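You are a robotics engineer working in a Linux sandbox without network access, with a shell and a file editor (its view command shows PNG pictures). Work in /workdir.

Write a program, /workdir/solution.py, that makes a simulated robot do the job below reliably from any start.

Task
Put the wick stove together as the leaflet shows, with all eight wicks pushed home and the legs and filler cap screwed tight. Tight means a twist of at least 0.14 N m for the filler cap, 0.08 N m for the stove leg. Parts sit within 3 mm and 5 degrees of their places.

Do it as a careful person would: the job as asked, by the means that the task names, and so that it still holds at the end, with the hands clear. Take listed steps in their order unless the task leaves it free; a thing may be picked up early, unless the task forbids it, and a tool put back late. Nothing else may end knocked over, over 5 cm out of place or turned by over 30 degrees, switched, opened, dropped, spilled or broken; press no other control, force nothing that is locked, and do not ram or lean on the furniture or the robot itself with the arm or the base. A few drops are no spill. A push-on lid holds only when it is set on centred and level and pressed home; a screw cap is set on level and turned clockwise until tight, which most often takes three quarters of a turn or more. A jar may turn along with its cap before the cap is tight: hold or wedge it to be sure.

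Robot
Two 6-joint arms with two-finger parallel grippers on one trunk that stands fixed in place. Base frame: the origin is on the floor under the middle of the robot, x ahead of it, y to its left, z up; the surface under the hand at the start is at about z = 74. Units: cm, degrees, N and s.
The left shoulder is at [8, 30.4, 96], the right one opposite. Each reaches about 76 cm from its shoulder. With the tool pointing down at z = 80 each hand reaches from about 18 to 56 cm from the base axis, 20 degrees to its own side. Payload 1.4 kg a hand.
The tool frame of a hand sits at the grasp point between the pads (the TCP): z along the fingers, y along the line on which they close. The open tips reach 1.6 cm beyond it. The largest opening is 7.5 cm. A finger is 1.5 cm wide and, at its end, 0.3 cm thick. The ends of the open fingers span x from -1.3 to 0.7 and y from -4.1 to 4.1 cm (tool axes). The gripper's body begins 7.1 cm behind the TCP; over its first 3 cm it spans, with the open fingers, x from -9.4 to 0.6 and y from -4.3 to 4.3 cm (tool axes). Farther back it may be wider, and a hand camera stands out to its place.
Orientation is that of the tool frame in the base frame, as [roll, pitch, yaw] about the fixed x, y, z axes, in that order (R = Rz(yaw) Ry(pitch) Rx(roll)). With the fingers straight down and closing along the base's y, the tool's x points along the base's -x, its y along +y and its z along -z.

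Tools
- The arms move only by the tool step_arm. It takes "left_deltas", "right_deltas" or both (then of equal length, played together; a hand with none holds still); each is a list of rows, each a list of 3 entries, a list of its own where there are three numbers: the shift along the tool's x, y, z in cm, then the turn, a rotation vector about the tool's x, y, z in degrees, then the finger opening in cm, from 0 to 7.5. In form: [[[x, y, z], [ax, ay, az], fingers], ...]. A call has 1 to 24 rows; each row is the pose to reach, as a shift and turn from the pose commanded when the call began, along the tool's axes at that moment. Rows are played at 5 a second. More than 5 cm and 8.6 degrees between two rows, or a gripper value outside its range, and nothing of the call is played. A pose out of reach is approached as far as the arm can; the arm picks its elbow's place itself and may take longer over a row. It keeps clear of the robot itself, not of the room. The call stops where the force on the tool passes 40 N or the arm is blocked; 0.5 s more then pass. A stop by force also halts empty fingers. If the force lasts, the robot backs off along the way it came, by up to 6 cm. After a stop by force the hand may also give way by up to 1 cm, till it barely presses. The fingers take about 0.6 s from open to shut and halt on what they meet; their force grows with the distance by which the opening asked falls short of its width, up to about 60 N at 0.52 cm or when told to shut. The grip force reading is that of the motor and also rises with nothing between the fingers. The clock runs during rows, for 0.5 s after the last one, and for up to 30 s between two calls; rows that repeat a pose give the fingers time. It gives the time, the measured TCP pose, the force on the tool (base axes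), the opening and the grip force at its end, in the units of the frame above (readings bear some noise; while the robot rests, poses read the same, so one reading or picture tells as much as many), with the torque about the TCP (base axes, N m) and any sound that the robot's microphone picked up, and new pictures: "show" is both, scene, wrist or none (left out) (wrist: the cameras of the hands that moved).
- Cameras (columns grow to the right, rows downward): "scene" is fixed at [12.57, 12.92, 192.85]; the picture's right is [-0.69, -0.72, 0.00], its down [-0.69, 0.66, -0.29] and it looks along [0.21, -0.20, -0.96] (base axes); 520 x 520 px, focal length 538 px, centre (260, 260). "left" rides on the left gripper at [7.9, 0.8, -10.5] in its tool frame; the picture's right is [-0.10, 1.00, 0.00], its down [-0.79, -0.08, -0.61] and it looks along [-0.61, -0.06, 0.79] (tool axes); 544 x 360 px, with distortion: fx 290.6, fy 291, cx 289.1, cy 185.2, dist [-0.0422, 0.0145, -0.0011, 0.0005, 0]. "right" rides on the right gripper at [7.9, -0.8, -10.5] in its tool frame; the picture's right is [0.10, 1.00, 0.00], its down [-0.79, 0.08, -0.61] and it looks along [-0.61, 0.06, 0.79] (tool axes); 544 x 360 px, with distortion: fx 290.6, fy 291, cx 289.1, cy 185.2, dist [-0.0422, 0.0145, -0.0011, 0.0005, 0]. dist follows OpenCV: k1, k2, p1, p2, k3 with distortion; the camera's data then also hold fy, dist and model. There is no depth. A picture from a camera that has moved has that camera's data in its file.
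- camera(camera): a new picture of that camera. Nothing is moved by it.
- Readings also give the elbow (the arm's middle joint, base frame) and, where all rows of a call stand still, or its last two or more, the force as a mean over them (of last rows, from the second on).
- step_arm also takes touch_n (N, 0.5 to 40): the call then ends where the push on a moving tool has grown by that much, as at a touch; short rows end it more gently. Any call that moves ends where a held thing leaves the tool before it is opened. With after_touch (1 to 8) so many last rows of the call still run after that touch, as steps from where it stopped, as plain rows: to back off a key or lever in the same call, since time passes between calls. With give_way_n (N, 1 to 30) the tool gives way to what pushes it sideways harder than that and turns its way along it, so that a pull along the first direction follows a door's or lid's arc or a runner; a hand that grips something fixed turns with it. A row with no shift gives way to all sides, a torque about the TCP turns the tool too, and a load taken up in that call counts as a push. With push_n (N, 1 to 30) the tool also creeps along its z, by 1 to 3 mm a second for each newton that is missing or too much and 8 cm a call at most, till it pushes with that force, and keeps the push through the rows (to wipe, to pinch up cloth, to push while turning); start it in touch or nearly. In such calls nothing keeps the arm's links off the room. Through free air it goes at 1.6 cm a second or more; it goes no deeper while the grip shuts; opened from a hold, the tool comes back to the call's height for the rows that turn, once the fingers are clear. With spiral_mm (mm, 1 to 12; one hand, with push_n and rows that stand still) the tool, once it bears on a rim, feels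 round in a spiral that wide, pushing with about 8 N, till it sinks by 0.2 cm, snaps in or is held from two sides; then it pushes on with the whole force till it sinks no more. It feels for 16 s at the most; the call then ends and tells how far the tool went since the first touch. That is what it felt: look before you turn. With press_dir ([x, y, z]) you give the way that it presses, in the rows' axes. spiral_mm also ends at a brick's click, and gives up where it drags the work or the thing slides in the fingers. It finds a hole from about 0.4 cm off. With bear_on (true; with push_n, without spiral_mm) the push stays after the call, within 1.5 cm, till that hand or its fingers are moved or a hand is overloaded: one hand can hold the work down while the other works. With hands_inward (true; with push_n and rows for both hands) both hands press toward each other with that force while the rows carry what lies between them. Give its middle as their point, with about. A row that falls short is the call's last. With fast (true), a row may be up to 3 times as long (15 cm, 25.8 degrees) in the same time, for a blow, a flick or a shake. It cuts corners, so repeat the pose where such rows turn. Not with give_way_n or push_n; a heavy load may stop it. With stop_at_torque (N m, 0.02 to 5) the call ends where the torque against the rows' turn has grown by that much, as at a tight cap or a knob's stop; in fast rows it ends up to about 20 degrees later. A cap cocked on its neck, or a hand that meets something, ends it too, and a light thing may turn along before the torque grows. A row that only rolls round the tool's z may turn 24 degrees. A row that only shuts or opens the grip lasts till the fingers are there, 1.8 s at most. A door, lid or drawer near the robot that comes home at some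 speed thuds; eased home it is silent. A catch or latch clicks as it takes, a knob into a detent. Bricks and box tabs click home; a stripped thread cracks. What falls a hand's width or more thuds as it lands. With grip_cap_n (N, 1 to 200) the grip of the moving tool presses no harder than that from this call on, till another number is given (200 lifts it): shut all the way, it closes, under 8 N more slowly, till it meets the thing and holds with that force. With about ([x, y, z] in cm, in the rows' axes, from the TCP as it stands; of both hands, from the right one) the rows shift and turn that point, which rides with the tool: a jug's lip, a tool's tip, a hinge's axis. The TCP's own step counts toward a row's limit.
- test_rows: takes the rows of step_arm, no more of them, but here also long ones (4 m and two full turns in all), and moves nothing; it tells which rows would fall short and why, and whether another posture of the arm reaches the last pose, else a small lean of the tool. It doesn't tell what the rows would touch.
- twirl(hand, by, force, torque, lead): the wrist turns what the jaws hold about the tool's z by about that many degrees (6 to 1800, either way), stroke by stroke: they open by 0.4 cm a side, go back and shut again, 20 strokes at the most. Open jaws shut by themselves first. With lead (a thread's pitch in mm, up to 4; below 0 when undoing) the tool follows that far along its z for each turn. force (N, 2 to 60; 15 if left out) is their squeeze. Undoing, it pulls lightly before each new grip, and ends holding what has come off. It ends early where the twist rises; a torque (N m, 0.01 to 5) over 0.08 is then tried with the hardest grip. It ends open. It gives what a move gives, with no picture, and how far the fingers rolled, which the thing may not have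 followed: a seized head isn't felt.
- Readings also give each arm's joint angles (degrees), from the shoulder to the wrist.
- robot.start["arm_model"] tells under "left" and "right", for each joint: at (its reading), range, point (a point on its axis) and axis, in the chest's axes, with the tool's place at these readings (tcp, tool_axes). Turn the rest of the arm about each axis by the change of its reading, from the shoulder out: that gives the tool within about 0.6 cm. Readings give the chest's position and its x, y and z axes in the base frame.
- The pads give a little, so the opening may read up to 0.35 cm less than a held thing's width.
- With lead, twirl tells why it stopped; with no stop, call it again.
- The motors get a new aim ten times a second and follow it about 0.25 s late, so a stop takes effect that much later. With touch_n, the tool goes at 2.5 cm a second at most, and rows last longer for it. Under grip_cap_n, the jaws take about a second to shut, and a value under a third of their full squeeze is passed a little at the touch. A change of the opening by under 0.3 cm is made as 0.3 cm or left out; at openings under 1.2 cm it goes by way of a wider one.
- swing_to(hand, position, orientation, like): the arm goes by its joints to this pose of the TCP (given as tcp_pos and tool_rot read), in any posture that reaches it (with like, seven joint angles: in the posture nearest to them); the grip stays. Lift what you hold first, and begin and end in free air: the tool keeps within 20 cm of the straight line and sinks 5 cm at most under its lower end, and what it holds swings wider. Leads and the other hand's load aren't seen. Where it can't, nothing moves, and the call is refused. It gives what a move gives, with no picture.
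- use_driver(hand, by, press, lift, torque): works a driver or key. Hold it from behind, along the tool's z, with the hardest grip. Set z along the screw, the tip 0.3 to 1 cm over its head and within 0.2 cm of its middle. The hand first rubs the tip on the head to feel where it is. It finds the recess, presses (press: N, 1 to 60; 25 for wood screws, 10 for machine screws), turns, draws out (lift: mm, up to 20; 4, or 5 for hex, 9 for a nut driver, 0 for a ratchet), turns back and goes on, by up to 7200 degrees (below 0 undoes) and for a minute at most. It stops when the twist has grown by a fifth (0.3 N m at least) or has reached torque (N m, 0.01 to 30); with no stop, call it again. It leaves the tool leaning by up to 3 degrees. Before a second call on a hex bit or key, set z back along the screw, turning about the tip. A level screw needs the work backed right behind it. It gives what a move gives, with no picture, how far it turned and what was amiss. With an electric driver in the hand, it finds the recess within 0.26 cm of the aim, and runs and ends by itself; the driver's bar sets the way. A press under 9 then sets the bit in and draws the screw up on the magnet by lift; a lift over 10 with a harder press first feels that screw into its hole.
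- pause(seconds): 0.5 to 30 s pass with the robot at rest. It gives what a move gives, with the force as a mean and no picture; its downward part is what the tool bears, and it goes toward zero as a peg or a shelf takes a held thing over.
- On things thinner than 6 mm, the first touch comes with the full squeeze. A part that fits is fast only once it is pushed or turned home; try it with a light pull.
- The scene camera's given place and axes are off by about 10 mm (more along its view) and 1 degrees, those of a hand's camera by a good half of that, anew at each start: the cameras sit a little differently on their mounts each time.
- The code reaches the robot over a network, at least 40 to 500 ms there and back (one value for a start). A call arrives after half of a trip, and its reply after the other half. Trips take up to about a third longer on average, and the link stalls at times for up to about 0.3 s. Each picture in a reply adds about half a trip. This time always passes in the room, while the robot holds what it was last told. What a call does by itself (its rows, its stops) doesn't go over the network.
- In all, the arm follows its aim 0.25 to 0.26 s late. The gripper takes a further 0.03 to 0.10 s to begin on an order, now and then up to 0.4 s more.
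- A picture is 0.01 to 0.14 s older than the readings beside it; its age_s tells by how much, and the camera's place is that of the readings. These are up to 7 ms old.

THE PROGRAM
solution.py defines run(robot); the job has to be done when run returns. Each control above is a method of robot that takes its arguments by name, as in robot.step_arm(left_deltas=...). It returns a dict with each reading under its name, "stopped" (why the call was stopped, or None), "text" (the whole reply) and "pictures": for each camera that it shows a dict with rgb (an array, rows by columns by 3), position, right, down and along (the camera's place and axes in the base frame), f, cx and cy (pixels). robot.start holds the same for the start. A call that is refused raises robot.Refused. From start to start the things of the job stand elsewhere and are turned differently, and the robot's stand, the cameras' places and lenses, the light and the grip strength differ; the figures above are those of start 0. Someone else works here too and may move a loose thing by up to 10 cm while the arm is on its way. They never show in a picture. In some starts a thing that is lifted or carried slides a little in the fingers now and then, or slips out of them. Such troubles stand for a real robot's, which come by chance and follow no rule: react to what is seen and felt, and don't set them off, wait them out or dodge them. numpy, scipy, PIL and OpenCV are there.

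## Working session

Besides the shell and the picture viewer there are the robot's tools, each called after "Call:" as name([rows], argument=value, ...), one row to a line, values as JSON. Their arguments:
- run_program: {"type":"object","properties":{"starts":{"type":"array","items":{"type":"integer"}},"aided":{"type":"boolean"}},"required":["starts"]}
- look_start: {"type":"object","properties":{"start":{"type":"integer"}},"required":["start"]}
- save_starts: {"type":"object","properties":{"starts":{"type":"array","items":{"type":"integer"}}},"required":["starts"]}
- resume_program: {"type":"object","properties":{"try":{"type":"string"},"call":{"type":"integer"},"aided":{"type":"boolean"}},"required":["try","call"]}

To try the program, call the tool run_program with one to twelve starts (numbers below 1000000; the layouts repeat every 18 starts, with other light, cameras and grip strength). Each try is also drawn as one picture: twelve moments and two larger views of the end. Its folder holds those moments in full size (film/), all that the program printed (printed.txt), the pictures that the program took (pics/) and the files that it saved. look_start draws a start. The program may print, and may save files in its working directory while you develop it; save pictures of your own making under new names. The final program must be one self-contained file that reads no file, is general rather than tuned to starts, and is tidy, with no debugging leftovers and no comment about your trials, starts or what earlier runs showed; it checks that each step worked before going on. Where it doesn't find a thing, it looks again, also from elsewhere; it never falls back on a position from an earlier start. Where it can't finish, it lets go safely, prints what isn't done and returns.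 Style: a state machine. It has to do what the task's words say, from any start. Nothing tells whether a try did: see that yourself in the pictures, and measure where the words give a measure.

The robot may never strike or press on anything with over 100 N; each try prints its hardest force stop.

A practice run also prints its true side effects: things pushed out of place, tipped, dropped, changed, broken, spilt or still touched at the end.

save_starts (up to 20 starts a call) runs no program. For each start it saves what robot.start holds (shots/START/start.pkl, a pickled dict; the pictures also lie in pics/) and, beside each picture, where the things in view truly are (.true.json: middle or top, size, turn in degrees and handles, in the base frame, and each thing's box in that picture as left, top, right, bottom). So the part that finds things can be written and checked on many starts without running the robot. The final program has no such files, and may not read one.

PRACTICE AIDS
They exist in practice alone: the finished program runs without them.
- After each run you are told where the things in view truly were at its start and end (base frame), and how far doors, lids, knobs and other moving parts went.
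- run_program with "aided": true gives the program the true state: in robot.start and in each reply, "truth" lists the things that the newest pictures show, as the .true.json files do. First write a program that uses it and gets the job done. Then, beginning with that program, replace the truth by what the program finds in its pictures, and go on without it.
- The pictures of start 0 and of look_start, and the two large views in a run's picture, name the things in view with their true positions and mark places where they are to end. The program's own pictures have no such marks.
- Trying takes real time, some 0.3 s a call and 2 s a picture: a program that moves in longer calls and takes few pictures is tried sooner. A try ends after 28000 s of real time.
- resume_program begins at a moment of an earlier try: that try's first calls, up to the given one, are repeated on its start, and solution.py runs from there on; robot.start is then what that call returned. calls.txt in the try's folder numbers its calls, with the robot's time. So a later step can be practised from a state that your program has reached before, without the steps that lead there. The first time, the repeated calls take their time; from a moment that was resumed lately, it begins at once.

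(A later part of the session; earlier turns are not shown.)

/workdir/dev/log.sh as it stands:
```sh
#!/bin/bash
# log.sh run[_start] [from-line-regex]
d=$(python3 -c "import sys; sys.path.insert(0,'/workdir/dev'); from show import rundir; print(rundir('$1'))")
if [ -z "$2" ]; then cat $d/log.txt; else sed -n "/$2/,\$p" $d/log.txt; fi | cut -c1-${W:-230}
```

```bash
cd /workdir && ls && wc -l src/*.py
```

```text
dev
pics
runs
shots
solution.py
src
start0
  193 src/10_geometry.py
  472 src/20_vision.py
  252 src/25_parts.py
  211 src/30_hands.py
  132 src/35_room.py
  307 src/40_looking.py
  317 src/50_handling.py
  157 src/60_assembly.py
 2041 total
```

```bash
cd /workdir && cat dev/l.sh && dev/l.sh 20_0 "-- insert wick" 40; echo ------; dev/l.sh 20_18 "-- insert wick" 60
```

```text
#!/bin/bash
# l.sh run regex [n] : compact log from the first line matching regex
W=400 /workdir/dev/log.sh "$1" "$2" | grep -v "fit[0-9]* tank \[.*a=0.[6-9]" | sed 's/STOP stopped in row \([0-9]*\) ([a-z]* hand): \(.\{22\}\).*/STOP \1 \2 /; s/ Mz [-0-9.]*//; s/array//' | cut -c1-${W:-150} | head -${3:-60}
-- insert wick 
   fit40 wick [66, 67] a=0.91 n=148 d=-0.25,-0.22,0.13 r=0.1,-0.0,-0.0
   OFF [0.2  1.78 0.73]
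#68 t147 r 3x 1.7cm 1d > 45.67,2.67,95.16 F 2,1,0 o 0.67  
   fit43 wick [69, 70] a=0.84 n=148 d=-0.03,-0.04,0.04 r=0.0,-0.1,-0.0
   OFF [0.03 0.19 0.1 ]
#71 t151 r 6x 0.1cm 0d > 45.53,2.66,94.93 F 0,1,-1 o 0.67  
#72 t152 r 5x 2.3cm 0d touch_=16 > 45.61,2.67,93.05 F 2,2,5 o 0.67  
      TRUE (([ 0.06, -0.07,  7.3 ]), 0)
#74 t157 r 15x 0.0cm 0d push_n=10 > 45.60,2.70,89.30 F 1,0,4 o 0.67  
      TRUE (([ 0.06, -0.07,  3.6 ]), 0)
#76 t161 r 15x 0.0cm 0d push_n=15 > 45.61,2.66,86.31 F -3,-3,15 o 0.67  
      TRUE (([0.05, 0.03, 0.8 ]), 1)
#78 t166 r 15x 0.0cm 0d push_n=20 > 45.70,2.70,86.22 F -4,-3,21 o 0.67  
      TRUE (([0.05, 0.03, 0.8 ]), 0)
#80 t170 r 15x 0.0cm 0d push_n=25 > 45.68,2.68,86.13 F -5,-4,26 o 0.67  
      TRUE (([0.05, 0.03, 0.8 ]), 0)
#82 t174 r 15x 0.0cm 0d push_n=30 > 45.56,2.61,85.49 F -7,-7,30 o 0.67  
      TRUE (([0.05, 0.03, 0.8 ]), 0)
#84 t179 r 15x 0.0cm 0d push_n=30 > 45.55,2.63,85.49 F -8,-6,31 o 0.67  
      TRUE (([0.05, 0.03, 0.8 ]), 0)
#86 t180 r 1x 1.4cm 1d > 45.64,2.71,86.20 F -3,-2,18 o 0.67  
#87 t182 r 1x 0.0cm 0d > 45.45,2.61,85.03 F -1,-0,1 o 1.57  
#88 t183 r 1x 0.0cm 0d > 45.52,2.53,85.06 F 0,-0,2 o 1.25  
#89 t188 r 20x 0.0cm 0d push_n=30 > 45.62,2.68,83.13 F -11,-9,28 o 1.27  
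      TRUE (([0.05, 0.03, 0.8 ]), 0)
-- release wick (([0.05, 0.03, 0.8 ]), 0)
#92 t190 r 1x 1.4cm 1d > 45.76,2.74,83.75 F -8,-7,17 o 1.27  
#93 t191 r 1x 0.0cm 0d > 45.74,2.78,83.03 F -3,-1,3 o 2.25  
#94 t193 r 2x 2.4cm 0d > 45.56,2.72,84.86 F -2,-2,-3 o 2.25  
-- inspect wick 
   fit47 wick [96, 97] a=0.68 n=19 d=0.04,0.02,0.20 r=-0.3,0.0,0.0
INSPECT wick [0.05 0.2  0.35]
   TRUE (([0.05, 0.03, 0.8 ]), 0)
== checkpoint 97 1 done real 306s
-- fetch wick 
   PLAN wick [ 26.47 -16.78  75.  ] 1s right 30 0.8 3.8 
#98 t200 r 10x 29.1cm 17d > 25.38,-18.17,86.99 F 0,1,-1 o 2.25  
#99 t202 r 6x 0.0cm 0d > 25.16,-18.18,86.94 F -1,-1,-0 o 2.25  
#100 t204 r 6x 0.5cm 0d > 25.30,-18.04,87.35 F -2,-0,-1 o 2.25  
------
-- insert wick 
   fit39 wick [65, 66] a=0.90 n=147 d=-0.11,-0.10,0.08 r=-0.4,0.2,0.0
   OFF [0.2  1.49 0.68]
#67 t126 r 3x 1.4cm 0d > 45.54,2.18,95.31 F 3,2,1 o 0.71  
   fit42 wick [68, 69] a=0.89 n=148 d=0.05,0.07,-0.08 r=0.3,-0.1,-0.0
   OFF [0.18 0.09 0.63]
#70 t129 r 6x 0.1cm 0d > 45.46,2.23,95.15 F -3,-1,-1 o 0.71  
#71 t131 r 5x 2.3cm 0d touch_=16 > 45.49,2.25,93.11 F 5,5,4 o 0.71  
      TRUE (([ 0.06, -0.07,  7.1 ]), 0)
#73 t134 r 15x 0.0cm 0d push_n=10 give_w=2 > 45.46,2.29,89.78 F 0,-1,5 o 0.71  
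      TRUE (([ 0.06, -0.07,  3.9 ]), 0)
#75 t138 r 15x 0.0cm 0d push_n=15 give_w=2 > 45.44,2.31,86.52 F -2,-2,17 o 0.71  
      TRUE (([0.05, 0.03, 0.8 ]), 0)
#77 t142 r 15x 0.0cm 0d push_n=20 give_w=2 > 45.50,2.31,86.42 F -4,-4,21 o 0.71  
      TRUE (([0.05, 0.03, 0.8 ]), 0)
#79 t146 r 15x 0.0cm 0d push_n=25 give_w=2 > 45.38,2.24,86.21 F -5,-4,24 o 0.71  
      TRUE (([0.05, 0.03, 0.8 ]), 0)
#81 t150 r 15x 0.0cm 0d push_n=30 give_w=2 > 44.90,1.88,85.09 F -7,-7,27 o 0.71  
      TRUE (([0.05, 0.03, 0.8 ]), 0)
#83 t153 r 15x 0.0cm 0d push_n=30 give_w=2 > 44.64,1.75,84.83 F -0,0,28 o 0.71  
      TRUE (([0.05, 0.03, 0.8 ]), 1)
-- release wick (([0.05, 0.03, 0.8 ]), 1)
#86 t154 r 1x 1.4cm 0d > 44.83,1.87,85.53 F 1,1,16 o 0.71  
#87 t156 r 1x 0.0cm 0d > 43.90,0.95,84.56 F 3,3,14 o 2.2  
#88 t156 r 2x 2.9cm 4d > 41.45,-0.82,84.18 F 3,1,-1 o 2.2  
-- inspect wick 
   fit46 wick [90, 91] a=0.90 n=42 d=-0.06,-0.20,0.79 r=-1.5,0.6,0.0
INSPECT wick [0.21 0.79 1.66]
   TRUE (([0.05, 0.03, 0.8 ]), 0)
== checkpoint 91 1 done real 272s
-- fetch wick 
   PLAN wick [ 25.96 -17.1   75.  ] 1s right 30 0.8 3.7 
#92 t162 r 9x 27.8cm 21d > 21.87,-20.16,90.90 F -4,-1,-2 o 2.2  
!! TROUBLE the right arm was held up
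-- recover wick (([ 1.87, -1.79,  0.8 ]), 0)
#93 t163 r 1x 0.0cm 0d > 21.87,-20.19,90.86 F -2,2,-1 o 2.2  
#94 t164 r 1x 0.0cm 0d > 21.87,-20.19,90.86 F -2,0,-1 o 2.2  
#95 t165 r 3x 4.0cm 0d > 21.99,-20.26,94.83 F -1,-0,-3 o 2.2  
-- fetch wick 
   PLAN wick [ 25.96 -17.1   75.  ] 1s right 30 0.8 3.7 
#96 t167 r 4x 8.1cm 13d > 25.28,-17.97,87.84 F -1,2,3 o 2.2  
   fit47 wick [97] a=1.00 n=52 d=0.20,-0.14,-0.00 r=0.1,0.2,-0.0
#98 t169 r 4x 2.1cm 0d > 25.42,-18.17,85.73 F 0,1,2 o 2.2  
#99 t170 r 1x 0.0cm 0d > 25.49,-18.17,85.72 F -2,0,-1 o 0.71  
#100 t172 r 5x 4.5cm 0d > 25.60,-18.27,90.12 F -0,1,-2 o 0.71  
-- carry wick 
#101 t175 r 12x 29.6cm 17d > 43.66,4.15,96.44 F -4,-3,-2 o 0.71  
#102 t176 l 4x 9.3cm 21d > 30.87,18.66,104.32 F -2,0,-2 o 7.5  
-- insert wick 
   fit50 wick [103, 104] a=0.80 n=133 d=0.04,0.06,-0.03 r=-0.0,0.4,-0.0
   OFF [0.13 1.18 0.56]
#105 t178 r 3x 1.4cm 0d > 43.66,4.03,95.20 F -3,-2,-1 o 0.71  
   fit53 wick [106, 107] a=0.84 n=134 d=-0.00,0.00,-0.02 r=-0.2,0.2,0.0
   OFF [ 0.11 -0.04  0.47]
#108 t181 r 6x 0.1cm 0d > 43.63,4.00,94.98 F 4,3,1 o 0.71  
#109 t183 r 5x 2.3cm 0d touch_=16 > 43.68,4.06,93.22 F 2,2,6 o 0.71  
      TRUE (([ 1.87, -1.79,  0.8 ]), 0)
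#111 t187 r 15x 0.0cm 0d push_n=10 give_w=2 > 43.67,4.09,90.60 F -0,-1,5 o 0.71  
      TRUE (([ 1.87, -1.79,  0.8 ]), 0)
#113 t190 r 15x 0.0cm 0d push_n=15 give_w=2 > 43.69,4.11,86.47 F -0,0,16 o 0.71  
```

```bash
cd /workdir && cat src/10_geometry.py src/25_parts.py
```

```text
"""Puts a wick stove together with two arms, guided by the cameras on their hands.

Every part is a small 3D model whose edges are fitted to the pictures. The tank serves as the
target on which the arms are calibrated, and each part is steered onto its seat by eye.
Units: cm, degrees, N. Poses are 4 x 4 matrices in the robot's base frame.
"""
import copy
import heapq
import itertools

import cv2
import numpy as np
from scipy.optimize import least_squares
from scipy.spatial.distance import cdist
from scipy.spatial.transform import Rotation

# ---------------------------------------------------------------------------------------------
# Poses
# ---------------------------------------------------------------------------------------------

UP = np.array([0.0, 0.0, 1.0])
TABLE = 74.0
BOARD = 75.0


def sind(a):
    return np.sin(np.radians(a))


def cosd(a):
    return np.cos(np.radians(a))


def heading(v):
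    return float(np.degrees(np.arctan2(v[1], v[0])))


def wrap(angle, period=360.0):
    return (angle + period / 2) % period - period / 2


def norm(v):
    return np.linalg.norm(v, axis=-1)


def unit(v):
    v = np.asarray(v, float)
    return v / np.maximum(norm(v), 1e-9)[..., None]


def rot_x(a):
    c, s = cosd(a), sind(a)
    return np.array([[1, 0, 0], [0, c, -s], [0, s, c]])


def rot_y(a):
    c, s = cosd(a), sind(a)
    return np.array([[c, 0, s], [0, 1, 0], [-s, 0, c]])


def rot_z(a):
    c, s = cosd(a), sind(a)
    return np.array([[c, -s, 0], [s, c, 0], [0, 0, 1]])


def from_rotvec(w):
    return cv2.Rodrigues(np.radians(np.asarray(w, float)))[0]


def to_rotvec(R):
    return Rotation.from_matrix(R[:3, :3]).as_rotvec(degrees=True)


def turn_onto(a, b):
    """The smallest rotation that takes direction a to direction b."""
    axis = np.cross(a, b)
    return from_rotvec(unit(axis) * np.degrees(np.arctan2(norm(axis), np.dot(a, b))))


def pose(p=(0, 0, 0), R=None):
    T = np.eye(4)
    T[:3, 3] = p
    if R is not None:
        T[:3, :3] = R
    return T


def inverse(T):
    return pose(-T[:3, :3].T @ T[:3, 3], T[:3, :3].T)


def apply(T, X):
    return np.asarray(X, float) @ T[:3, :3].T + T[:3, 3]


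def about(point, R):
    """The motion that turns by R about a point."""
    point = np.asarray(point, float)
    return pose(point - R @ point, R)


def shifted(T, by):
    return pose(by) @ T


def raised(T, by):
    return shifted(T, by * UP)


def between(A, B, share):
    turn = to_rotvec(B[:3, :3] @ A[:3, :3].T)
    return pose(A[:3, 3] + share * (B[:3, 3] - A[:3, 3]), from_rotvec(share * turn) @ A[:3, :3])


def gap(A, B):
    """Distance and angle between two poses."""
    return float(norm(A[:3, 3] - B[:3, 3])), float(norm(to_rotvec(A[:3, :3] @ B[:3, :3].T)))


def tilt(T):
    return float(np.degrees(np.arccos(np.clip(T[2, 2], -1, 1))))


def polar(radius, angle, z=0.0):
    return np.array([radius * cosd(angle), radius * sind(angle), z])


FINGERS_DOWN = np.diag([-1.0, 1.0, -1.0])


def tool_rotation(yaw, pitch=0.0):
    """The tool looking towards yaw, its fingers leaning forward by pitch and closing level."""
    return rot_z(yaw) @ rot_y(-pitch) @ FINGERS_DOWN


# ---------------------------------------------------------------------------------------------
# Arm kinematics
# ---------------------------------------------------------------------------------------------

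MIRROR = {"right": 1.0, "left": -1.0}
UPPER_ARM, FOREARM, ELBOW_BEND, WRIST_LINK = 26.40, 25.22, 13.76, 7.44
WRIST_IN_TOOL = np.array([-4.41, 0.0, -16.59])
JOINT_LOW = np.array([-148.0, -88.0, 2.0, -88.0, 2.0, -118.0])
JOINT_HIGH = np.array([173.0, 118.0, 175.0, 88.0, 178.0, 118.0])


def arm_root(side):
    return np.array([6.0, -30.0 * MIRROR[side], 96.0])


def bearing(side, point):
    return heading(np.asarray(point[:2]) - arm_root(side)[:2])


def arm_points(side, q):
    """Shoulder, elbow, end of the forearm and wrist centre for the joint angles q."""
    slopes = np.array([q[1], q[1] + q[2] - ELBOW_BEND, q[1] + q[2] + q[3]])
    lengths = np.array([UPPER_ARM, FOREARM, WRIST_LINK])
    out = 2.0 + np.r_[0.0, np.cumsum(lengths * sind(slopes))]
    height = np.r_[0.0, np.cumsum(lengths * cosd(slopes))]
    yaw = MIRROR[side] * q[0]
    return arm_root(side) + np.stack([out * cosd(yaw), out * sind(yaw), height], 1)


def forward(side, q):
    m = MIRROR[side]
    R = (rot_z(m * q[0]) @ rot_y(q[1] + q[2] + q[3] - 180) @ rot_x(m * (90 - q[4]))
         @ rot_z(-m * q[5]) @ FINGERS_DOWN)
    return pose(arm_points(side, q)[3] - R @ WRIST_IN_TOOL, R)


def backward(side, T):
    """Joint angles for a tool pose, and their leeway in degrees (below 0: out of reach)."""
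    m = MIRROR[side]
    wrist = apply(T, WRIST_IN_TOOL) - arm_root(side)
    yaw = heading(wrist)
    M = rot_z(-yaw) @ T[:3, :3] @ FINGERS_DOWN
    slope = 180 + np.degrees(np.arctan2(M[0, 2], M[2, 2]))
    lean = np.degrees(np.arcsin(np.clip(-M[1, 2], -1, 1)))
    roll = np.degrees(np.arctan2(M[1, 0], M[1, 1]))
    out = np.hypot(wrist[0], wrist[1]) - 2.0 - WRIST_LINK * sind(slope)
    height = wrist[2] - WRIST_LINK * cosd(slope)
    span = np.hypot(out, height)
    cosine = (span ** 2 - UPPER_ARM ** 2 - FOREARM ** 2) / (2 * UPPER_ARM * FOREARM)
    bend = np.degrees(np.arccos(np.clip(cosine, -1, 1)))
    shoulder = np.degrees(np.arctan2(out, height)
                          - np.arctan2(FOREARM * sind(bend), UPPER_ARM + FOREARM * cosd(bend)))
    elbow = bend + ELBOW_BEND
    q = np.array([m * yaw, shoulder, elbow, slope - shoulder - elbow, 90 - m * lean, -m * roll])
    stretch = 5.0 * (UPPER_ARM + FOREARM - 0.3 - span)
    return q, float(min((q - JOINT_LOW).min(), (JOINT_HIGH - q).min(), stretch))


# ---------------------------------------------------------------------------------------------
# The gripper and the parts. A part's frame lies in the middle of its foot, z up.
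# ---------------------------------------------------------------------------------------------

# Cross-sections of a finger: front (x, z), back (x, z), and its inner and outer face's y.
FINGER_SECTIONS = [((0.53, 1.63), (-0.77, 1.46), 0.0, 0.28), ((0.54, -1.05), (-3.1, -1.14), 0.09, 0.75),
                   ((0.54, -4.92), (-5.77, -4.13), 0.33, 2.36), ((0.54, -6.0), (-8.2, -5.9), 0.42, 2.43)]
FINGER_SHAPES = {
    side: Shape(0.2).loft([[(xf, side * inner, zf), (xf, side * outer, zf),
                            (xb, side * (inner + 0.1), zb), (xb, side * inner, zb)]
                           for (xf, zf), (xb, zb), inner, outer in FINGER_SECTIONS], FINGER)
    for side in (-1, 1)}
WIDEST = 7.5
PALM = Shape().box((-9.4, -7, -14), (0.9, 7, -5.6), FINGER)


def gripper_bodies(tool, opening):
    fingers = [Body(shape, tool @ pose((0, side * opening / 2, 0))) for side, shape in FINGER_SHAPES.items()]
    return fingers + [Body(PALM, tool)]


TUBES = [polar(3.36, 22.5 + 45 * k, 10.0) for k in range(8)]
STUDS = [polar(8.6, 120 * k, 6.8) for k in range(3)]
NECK = np.array([-7.92, 0.0, 6.67])
TANK_TOP = 5.62
WICK_FOOT, RING_FOOT = 1.2, TANK_TOP + 13.0
SLOTS = [pose(polar(8.41, 60 + 120 * k), rot_z(60 + 120 * k)) for k in range(3)]


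def plain_tank_shape():
    shape = Shape(0.35).turned([(10.07, 0.54), (9.92, 5.26), (9.35, TANK_TOP), (0, TANK_TOP)], GREEN)
    return shape.turned([(5.28, TANK_TOP), (5.28, 6.25), (5.05, 6.4), (3.95, 6.4), (3.95, 7.5),
                         (2.3, 7.5), (2.3, 8.41), (0, 8.41)], STEEL)


def tank_shape():
    shape = plain_tank_shape()
    for x, y, z in TUBES:
        shape.turned([(0.57, 7.5), (0.57, z), (0.37, z)], BRASS, (x, y))
        shape.turned([(0.37, z), (0, z)], HOLE, (x, y))
    shape.turned([(1.05, TANK_TOP), (1.05, NECK[2]), (0.78, NECK[2])], BRASS, NECK)
    shape.turned([(0.78, NECK[2]), (0, NECK[2])], HOLE, NECK)
    for x, y, z in STUDS:
        shape.turned([(0.32, TANK_TOP), (0.32, z), (0, z)], STEEL, (x, y))
    return shape


def sleeve_shape(radius, height):
    shape = Shape().turned([(radius - 0.1, 0), (radius - 0.1, height)], MESH, creased=False)
    shape.creases = shape.circle(radius - 0.05, 0)
    return shape.bead(radius, height)


def leg_shape():
    shape = Shape().turned([(0.65, 0), (0.65, 10.5), (0.73, 10.5), (0.73, 13)], STEEL)
    return shape.turned([(0.73, 13), (0.2, 13)], LIP).turned([(0.2, 13), (0.2, 13.9), (0, 13.9)], BORE)


def plain_ring_shape():
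    return Shape(0.4).turned([(6.03, 0), (10.4, 0), (10.4, 0.33), (6.33, 0.33), (6.33, 1.6),
                              (6.03, 1.6), (6.03, 0)], IRON)


def ring_shape():
    shape = plain_ring_shape()
    for stud, slot in zip(STUDS, SLOTS):
        shape.turned([(0.35, 0.34), (0, 0.34)], BORE, stud)
        shape.box((-1.85, -0.76, 0.33), (1.82, 0.76, 1.19), IRON, slot)
        shape.face(apply(slot, [(1.56 * x, 0.49 * y, 1.2) for x, y in ((-1, -1), (1, -1), (1, 1), (-1, 1))]), HOLE)
    return shape


def rest_shape():
    half = [(1.5, 1.48), (2.2, 2.45), (2.2, 3.03)]
    profile = half + [(-x, z) for x, z in half[::-1]] + [(-1.5, 0), (1.5, 0)]
    return Shape(0.25).loft([[(x, y, z) for x, z in profile] for y in (-0.42, 0.42)], CAST)


class Solid:
    """Upright tubes (x, y, inner radius, outer radius, foot, top) and boxes (low, high)."""

    def __init__(self, tubes=(), boxes=()):
        self.tubes = np.array(tubes, float).reshape(-1, 6)
        self.boxes = np.array(boxes, float).reshape(-1, 2, 3)
        corners = [(np.hypot(x, y) + outer, 0, z) for x, y, _, outer, *ends in self.tubes for z in ends]
        self.extent = norm(np.array(corners + list(np.abs(self.boxes).max(1)))).max()

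    def distance(self, P):
        beyond = []
        for x, y, inner, outer, foot, top in self.tubes:
            r = np.hypot(P[:, 0] - x, P[:, 1] - y)
            wall = np.maximum(r - outer, inner - r) if inner else r - outer
            beyond.append(np.stack([wall, np.maximum(foot - P[:, 2], P[:, 2] - top)], 1))
        beyond += [np.maximum(low - P, P - high) for low, high in self.boxes]
        return np.min([norm(np.maximum(d, 0)) + np.minimum(d.max(1), 0) for d in beyond], 0)

    def surface(self):
        """Points all over the outside."""
        points = []
        for x, y, _, outer, foot, top in self.tubes:
            angles = np.linspace(0, 360, int(np.clip(4 * outer, 4, 30)), endpoint=False)
            points += [polar(outer, a, z) + (x, y, 0) for a in angles
                       for z in np.linspace(foot, top, 2 + int((top - foot) / 2.5))]
        for low, high in self.boxes:
            points += list(itertools.product(*zip(low, high)))
        return np.array(points)


class Grip:
    """A way to hold a part: the tool's pose in the part's frame, and how wide the part is there."""

    def __init__(self, point, depth, yaw, pitch, width, room=1.6, cost=0.0, posture=np.eye(4), skew=0.0):
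        """With the part in a posture, the fingers' middle passes through the point, and ends a depth below it.

        With a skew they come in that far turned, and the part turns into line as they close.
        """
        point = apply(posture, point)
        R = tool_rotation(yaw + skew, pitch)
        lowest = max(-(R @ corner)[2] for corner in ((0.53, 0, 1.63), (-0.77, 0, 1.46)))
        spot = min((lowest - depth) / cosd(pitch), 1.1)
        pad = np.array([-0.1 - 0.25 * (1.1 - spot), 0, spot])
        place = np.asarray(point, float) - R @ pad
        place[2] = point[2] - depth + lowest
        self.T, self.width, self.pitch = inverse(posture) @ pose(place, R), width, pitch
        self.opening, self.skew = min(WIDEST, width + room + 2 * abs(sind(skew))), skew
        self.cost = cost + abs(pitch - 10) / 10 + (skew / 12) ** 2


class Kind:
    """What is known of a sort of part beforehand."""

    def __init__(self, name, shape, solid, grips=(), turns=15, rough_grips=()):
        """The part is alike after each of the turns. Rough grips only serve to get it out of a corner."""
        self.name, self.shape, self.solid, self.grips, self.rough_grips = name, shape, solid, grips, rough_grips
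        self.turns = [pose(R=rot_z(a)) for a in range(0, 360, turns)]
        self.round = turns <= 15
        self.hull = solid.surface()
        self.height = self.hull[:, 2].max()
        self.radius = norm(self.hull[:, :2]).max()


class Thing(Body):
    """Something on the table."""

    def __init__(self, kind, T):
        super().__init__(kind.shape, T)
        self.kind, self.fitted, self.lost = kind, False, False

    @property
    def middle(self):
        return apply(self.T, self.kind.height / 2 * UP)


def rod(radius, height, inner=0.0):
    return Solid(tubes=[(0, 0, inner, radius, 0, height)])


def grips_across(z, depth, width, room=1.6):
    return [Grip((0, 0, z), depth, 0, pitch, width, room) for pitch in PITCHES]


def grips_on_wall(radius, z, depth, width, room, places=(90,)):
    return [Grip(polar(radius, place, z), depth, place + way, pitch, width, room)
            for place in places for way in (-90, 90) for pitch in PITCHES]


def lying(height, middle):
    """The posture of a part on its side, with its axis at a height and its middle over the place."""
    return pose(height * UP, rot_x(90)) @ pose(-middle * UP)


def grips_lying(z, depth, width, room=1.6):
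    """Grips near the top of a part that lies on its side, with which it can be set upright."""
    return [Grip((0, 0, z), depth, yaw, pitch, width, room, 3.0, lying(0, 0))
            for yaw, pitch in ((90, 45), (90, 35), (90, 15), (-90, -20), (-90, -10))]


def rough_rest_grips():
    pitches = range(-30, 60, 5)
    faces = [Grip((x, 0, 2.7), 0.4, 0, pitch, 0.85, 1.1, abs(x), skew=skew)
             for x in (-1.2, 0, 1.2) for skew in range(-40, 41, 10) for pitch in pitches]
    ends = [Grip((0, 0, 2.72), 0.4, 90, pitch, 4.4, 1.1, 2.0, skew=skew) for skew in (-12, 0, 12) for pitch in pitches]
    flat = [Grip((0, 0, z), 0.25, yaw, pitch, width, 1.0, 0.0, lying(0, 0)) for pitch in pitches
            for z, yaw, width in ((1.5, 0, 3.03), (2.72, 90, 4.4), (2.72, -90, 4.4), (0.8, 90, 3.0), (0.8, -90, 3.0))]
    return faces + ends + flat


def wooden(name, low, high, fittings=()):
    return Kind(name, Shape(0.5).box(low, high, WOOD), Solid(boxes=[(low, high), *fittings]), turns=360)


def leaflet_kind(half=21.0, length=33.0, lean=22.0):
    back, top = length * sind(lean), length * cosd(lean)
    shape = Shape(1.0).face([(0, -half, 0), (0, half, 0), (back, half, top), (back, -half, top)], PAPER)
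    steps = [((back * k / 6, -half, 0), (2 * back, half, top * (k + 1) / 6)) for k in range(6)]
    return Kind("leaflet", shape, Solid(boxes=steps), turns=360)


PITCHES = range(-20, 61, 10)
LEAFLET = leaflet_kind()
WICK_BOARD = wooden("board of the wicks", (-16.5, -14.5, 0), (16.5, 14.5, 1), [((-5.3, -13.8, 1), (-3.6, -3.2, 2.4))])
RING_BOARD = wooden("board of the ring", (-16.5, -13, 0), (16.5, 13, 1),
                    [((-4.6, y - 0.6, 1), (14.6, y + 0.6, 2.2)) for y in (-4.7, 4.7)])
RACK = wooden("rack", (-1.05, -14, 0), (1.05, 14, 3.5))
UNSEEN = Kind("things not yet seen", None, Solid(boxes=[((-28, -70, 0), (22, 70, 15)), ((15, -30, 0), (35, 30, 31))]))
TANK = Kind("tank", tank_shape(), Solid(
    [(0, 0, 0, 10, 0, TANK_TOP), (0, 0, 0, 5.3, 5, 6.4), (0, 0, 0, 3.95, 6, 10), (*NECK[:2], 0, 1.05, 5, 6.7)]
    + [(x, y, 0, 0.32, 5, z) for x, y, z in STUDS]), turns=360)
TANK_NECK = Kind("neck", None, rod(1.05, 1.0), grips_across(0.6, 0.4, 2.1))
CAP = Kind("filler cap", Shape(0.2).turned([(1.45, 0), (1.47, 1.38), (1.1, 1.59), (0, 1.6)], BRASS), rod(1.5, 1.6),
           grips_across(0.85, 0.5, 3.0))
WICK = Kind("wick", Shape().turned([(0, 0), (0.28, 0), (0.4, 0.3), (0.4, 10.2), (0.3, 10.4), (0, 10.4)], COTTON),
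            rod(0.4, 10.4), grips_across(9.9, 0.4, 0.8, 1.4))
NARROW = Kind("narrow sleeve", sleeve_shape(2.62, 7.0), rod(2.65, 7.0), grips_across(6.0, 1.0, 5.2))
SPREADER = Kind("flame spreader", Shape(0.2).turned(
    [(2.3, 0), (2.3, 0.62), (2.9, 0.62), (2.9, 0.82), (0.65, 0.82), (0.65, 2.6), (0, 2.6)], BRASS),
    Solid([(0, 0, 0, 2.9, 0, 0.85), (0, 0, 0, 0.65, 0, 2.6)]), grips_across(1.85, 0.7, 1.3))
WIDE = Kind("wide sleeve", sleeve_shape(4.35, 9.8), rod(4.35, 9.8, 4.15), grips_on_wall(4.25, 8.8, 0.9, 0.2, 1.3))
CASING = Kind("casing", Shape(0.4).turned([(5.5, 0), (5.5, 12.5)], RED, inner=INSIDE),
              rod(5.6, 12.5, 5.4), grips_on_wall(5.5, 11.5, 0.8, 0.2, 1.3))
LEG = Kind("leg", leg_shape(), Solid([(0, 0, 0, 0.73, 0, 13), (0, 0, 0, 0.2, 13, 13.9)]),
           grips_across(12.0, 1.0, 1.45, 1.2))
RING = Kind("top ring", ring_shape(), Solid([(0, 0, 6.03, 10.4, 0, 0.35), (0, 0, 6.03, 6.33, 0, 1.6)] + [
    (*apply(slot, (x, 0, 0))[:2], 0, 0.9, 0, 1.2) for slot in SLOTS for x in (-1, 1)]),
            grips_on_wall(8.2, 0.25, 0.6, 4.37, 1.4, (-25, 0, 25)), turns=120)
REST = Kind("pan rest", rest_shape(), Solid(boxes=[((-1.5, -0.43, 0), (1.5, 0.43, 2)),
                                                   ((-2.2, -0.43, 1.9), (2.2, 0.43, 3.03))]),
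            grips_across(2.2, 0.8, 0.85)
            + [Grip((0, 0, 2.72), 0.6, 90, pitch, 4.4, cost=4.0) for pitch in PITCHES]
            + grips_lying(2.72, 0.25, 4.4), 180, rough_rest_grips())

COUNTS = {CASING: 1, WIDE: 1, NARROW: 1, SPREADER: 1, WICK: 8, LEG: 3, RING: 1, CAP: 1, REST: 3}
RACK_ON_BOARD = pose((-14.0, 0.25, 1.0))
RACK_HOLES = [pose((0, 3.5 * (3.5 - k), 0)) for k in range(8)]
LEG_STANDS = [pose((-12.5, y, 1.0)) for y in (9.7, 3.9, -1.9)]


SKETCHES = {
    TANK: [Sketch(plain_tank_shape(), (-6.5, 3.5, TANK_TOP), GREEN, least=0.15)],
    LEAFLET: [Sketch(LEAFLET.shape, (2, 0, 5), None, range(-12, 13, 2), least=0.1)],
    WICK_BOARD: [Sketch(WICK_BOARD.shape, (0, 0, 1), None, (-2, 0, 2), least=0.15)],
    RING_BOARD: [Sketch(RING_BOARD.shape, (0, 0, 1), None, (-2, 0, 2), least=0.15)],
    CASING: [Sketch(Shape(0.4).turned([(5.5, 0), (5.5, 12.5)], RED), (0, 0, 7), RED, least=0.2)],
    WIDE: [Sketch(WIDE.shape, (0, 0, 7), least=0.27)],
    NARROW: [Sketch(NARROW.shape, (0, 0, 5), least=0.35)],
    SPREADER: [Sketch(SPREADER.shape, (0, 0, 1), BRASS)],
    WICK: [Sketch(Shape().turned([(0.4, 3.8), (0.4, 10.3), (0, 10.4)], COTTON, creased=False), (0, 0, 9), COTTON)],
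    LEG: [Sketch(Shape(0.2).turned([(0.73, 12.3), (0.73, 13), (0, 13)], COTTON), (0, 0, 13), COTTON)],
    RING: [Sketch(plain_ring_shape(), (-8.3, 0, 0.3), IRON, posture=pose(1.2 * UP))],
    CAP: [Sketch(CAP.shape, (0, 0, 1), BRASS, least=0.25)],
    REST: [Sketch(REST.shape, (0, 0, 3.03), LIT, range(0, 180, 15), least=0.4),
           Sketch(REST.shape, (0, 0.42, 1.7), LIT, range(0, 360, 20), lying(0.43, 1.7), least=0.4)]}
```

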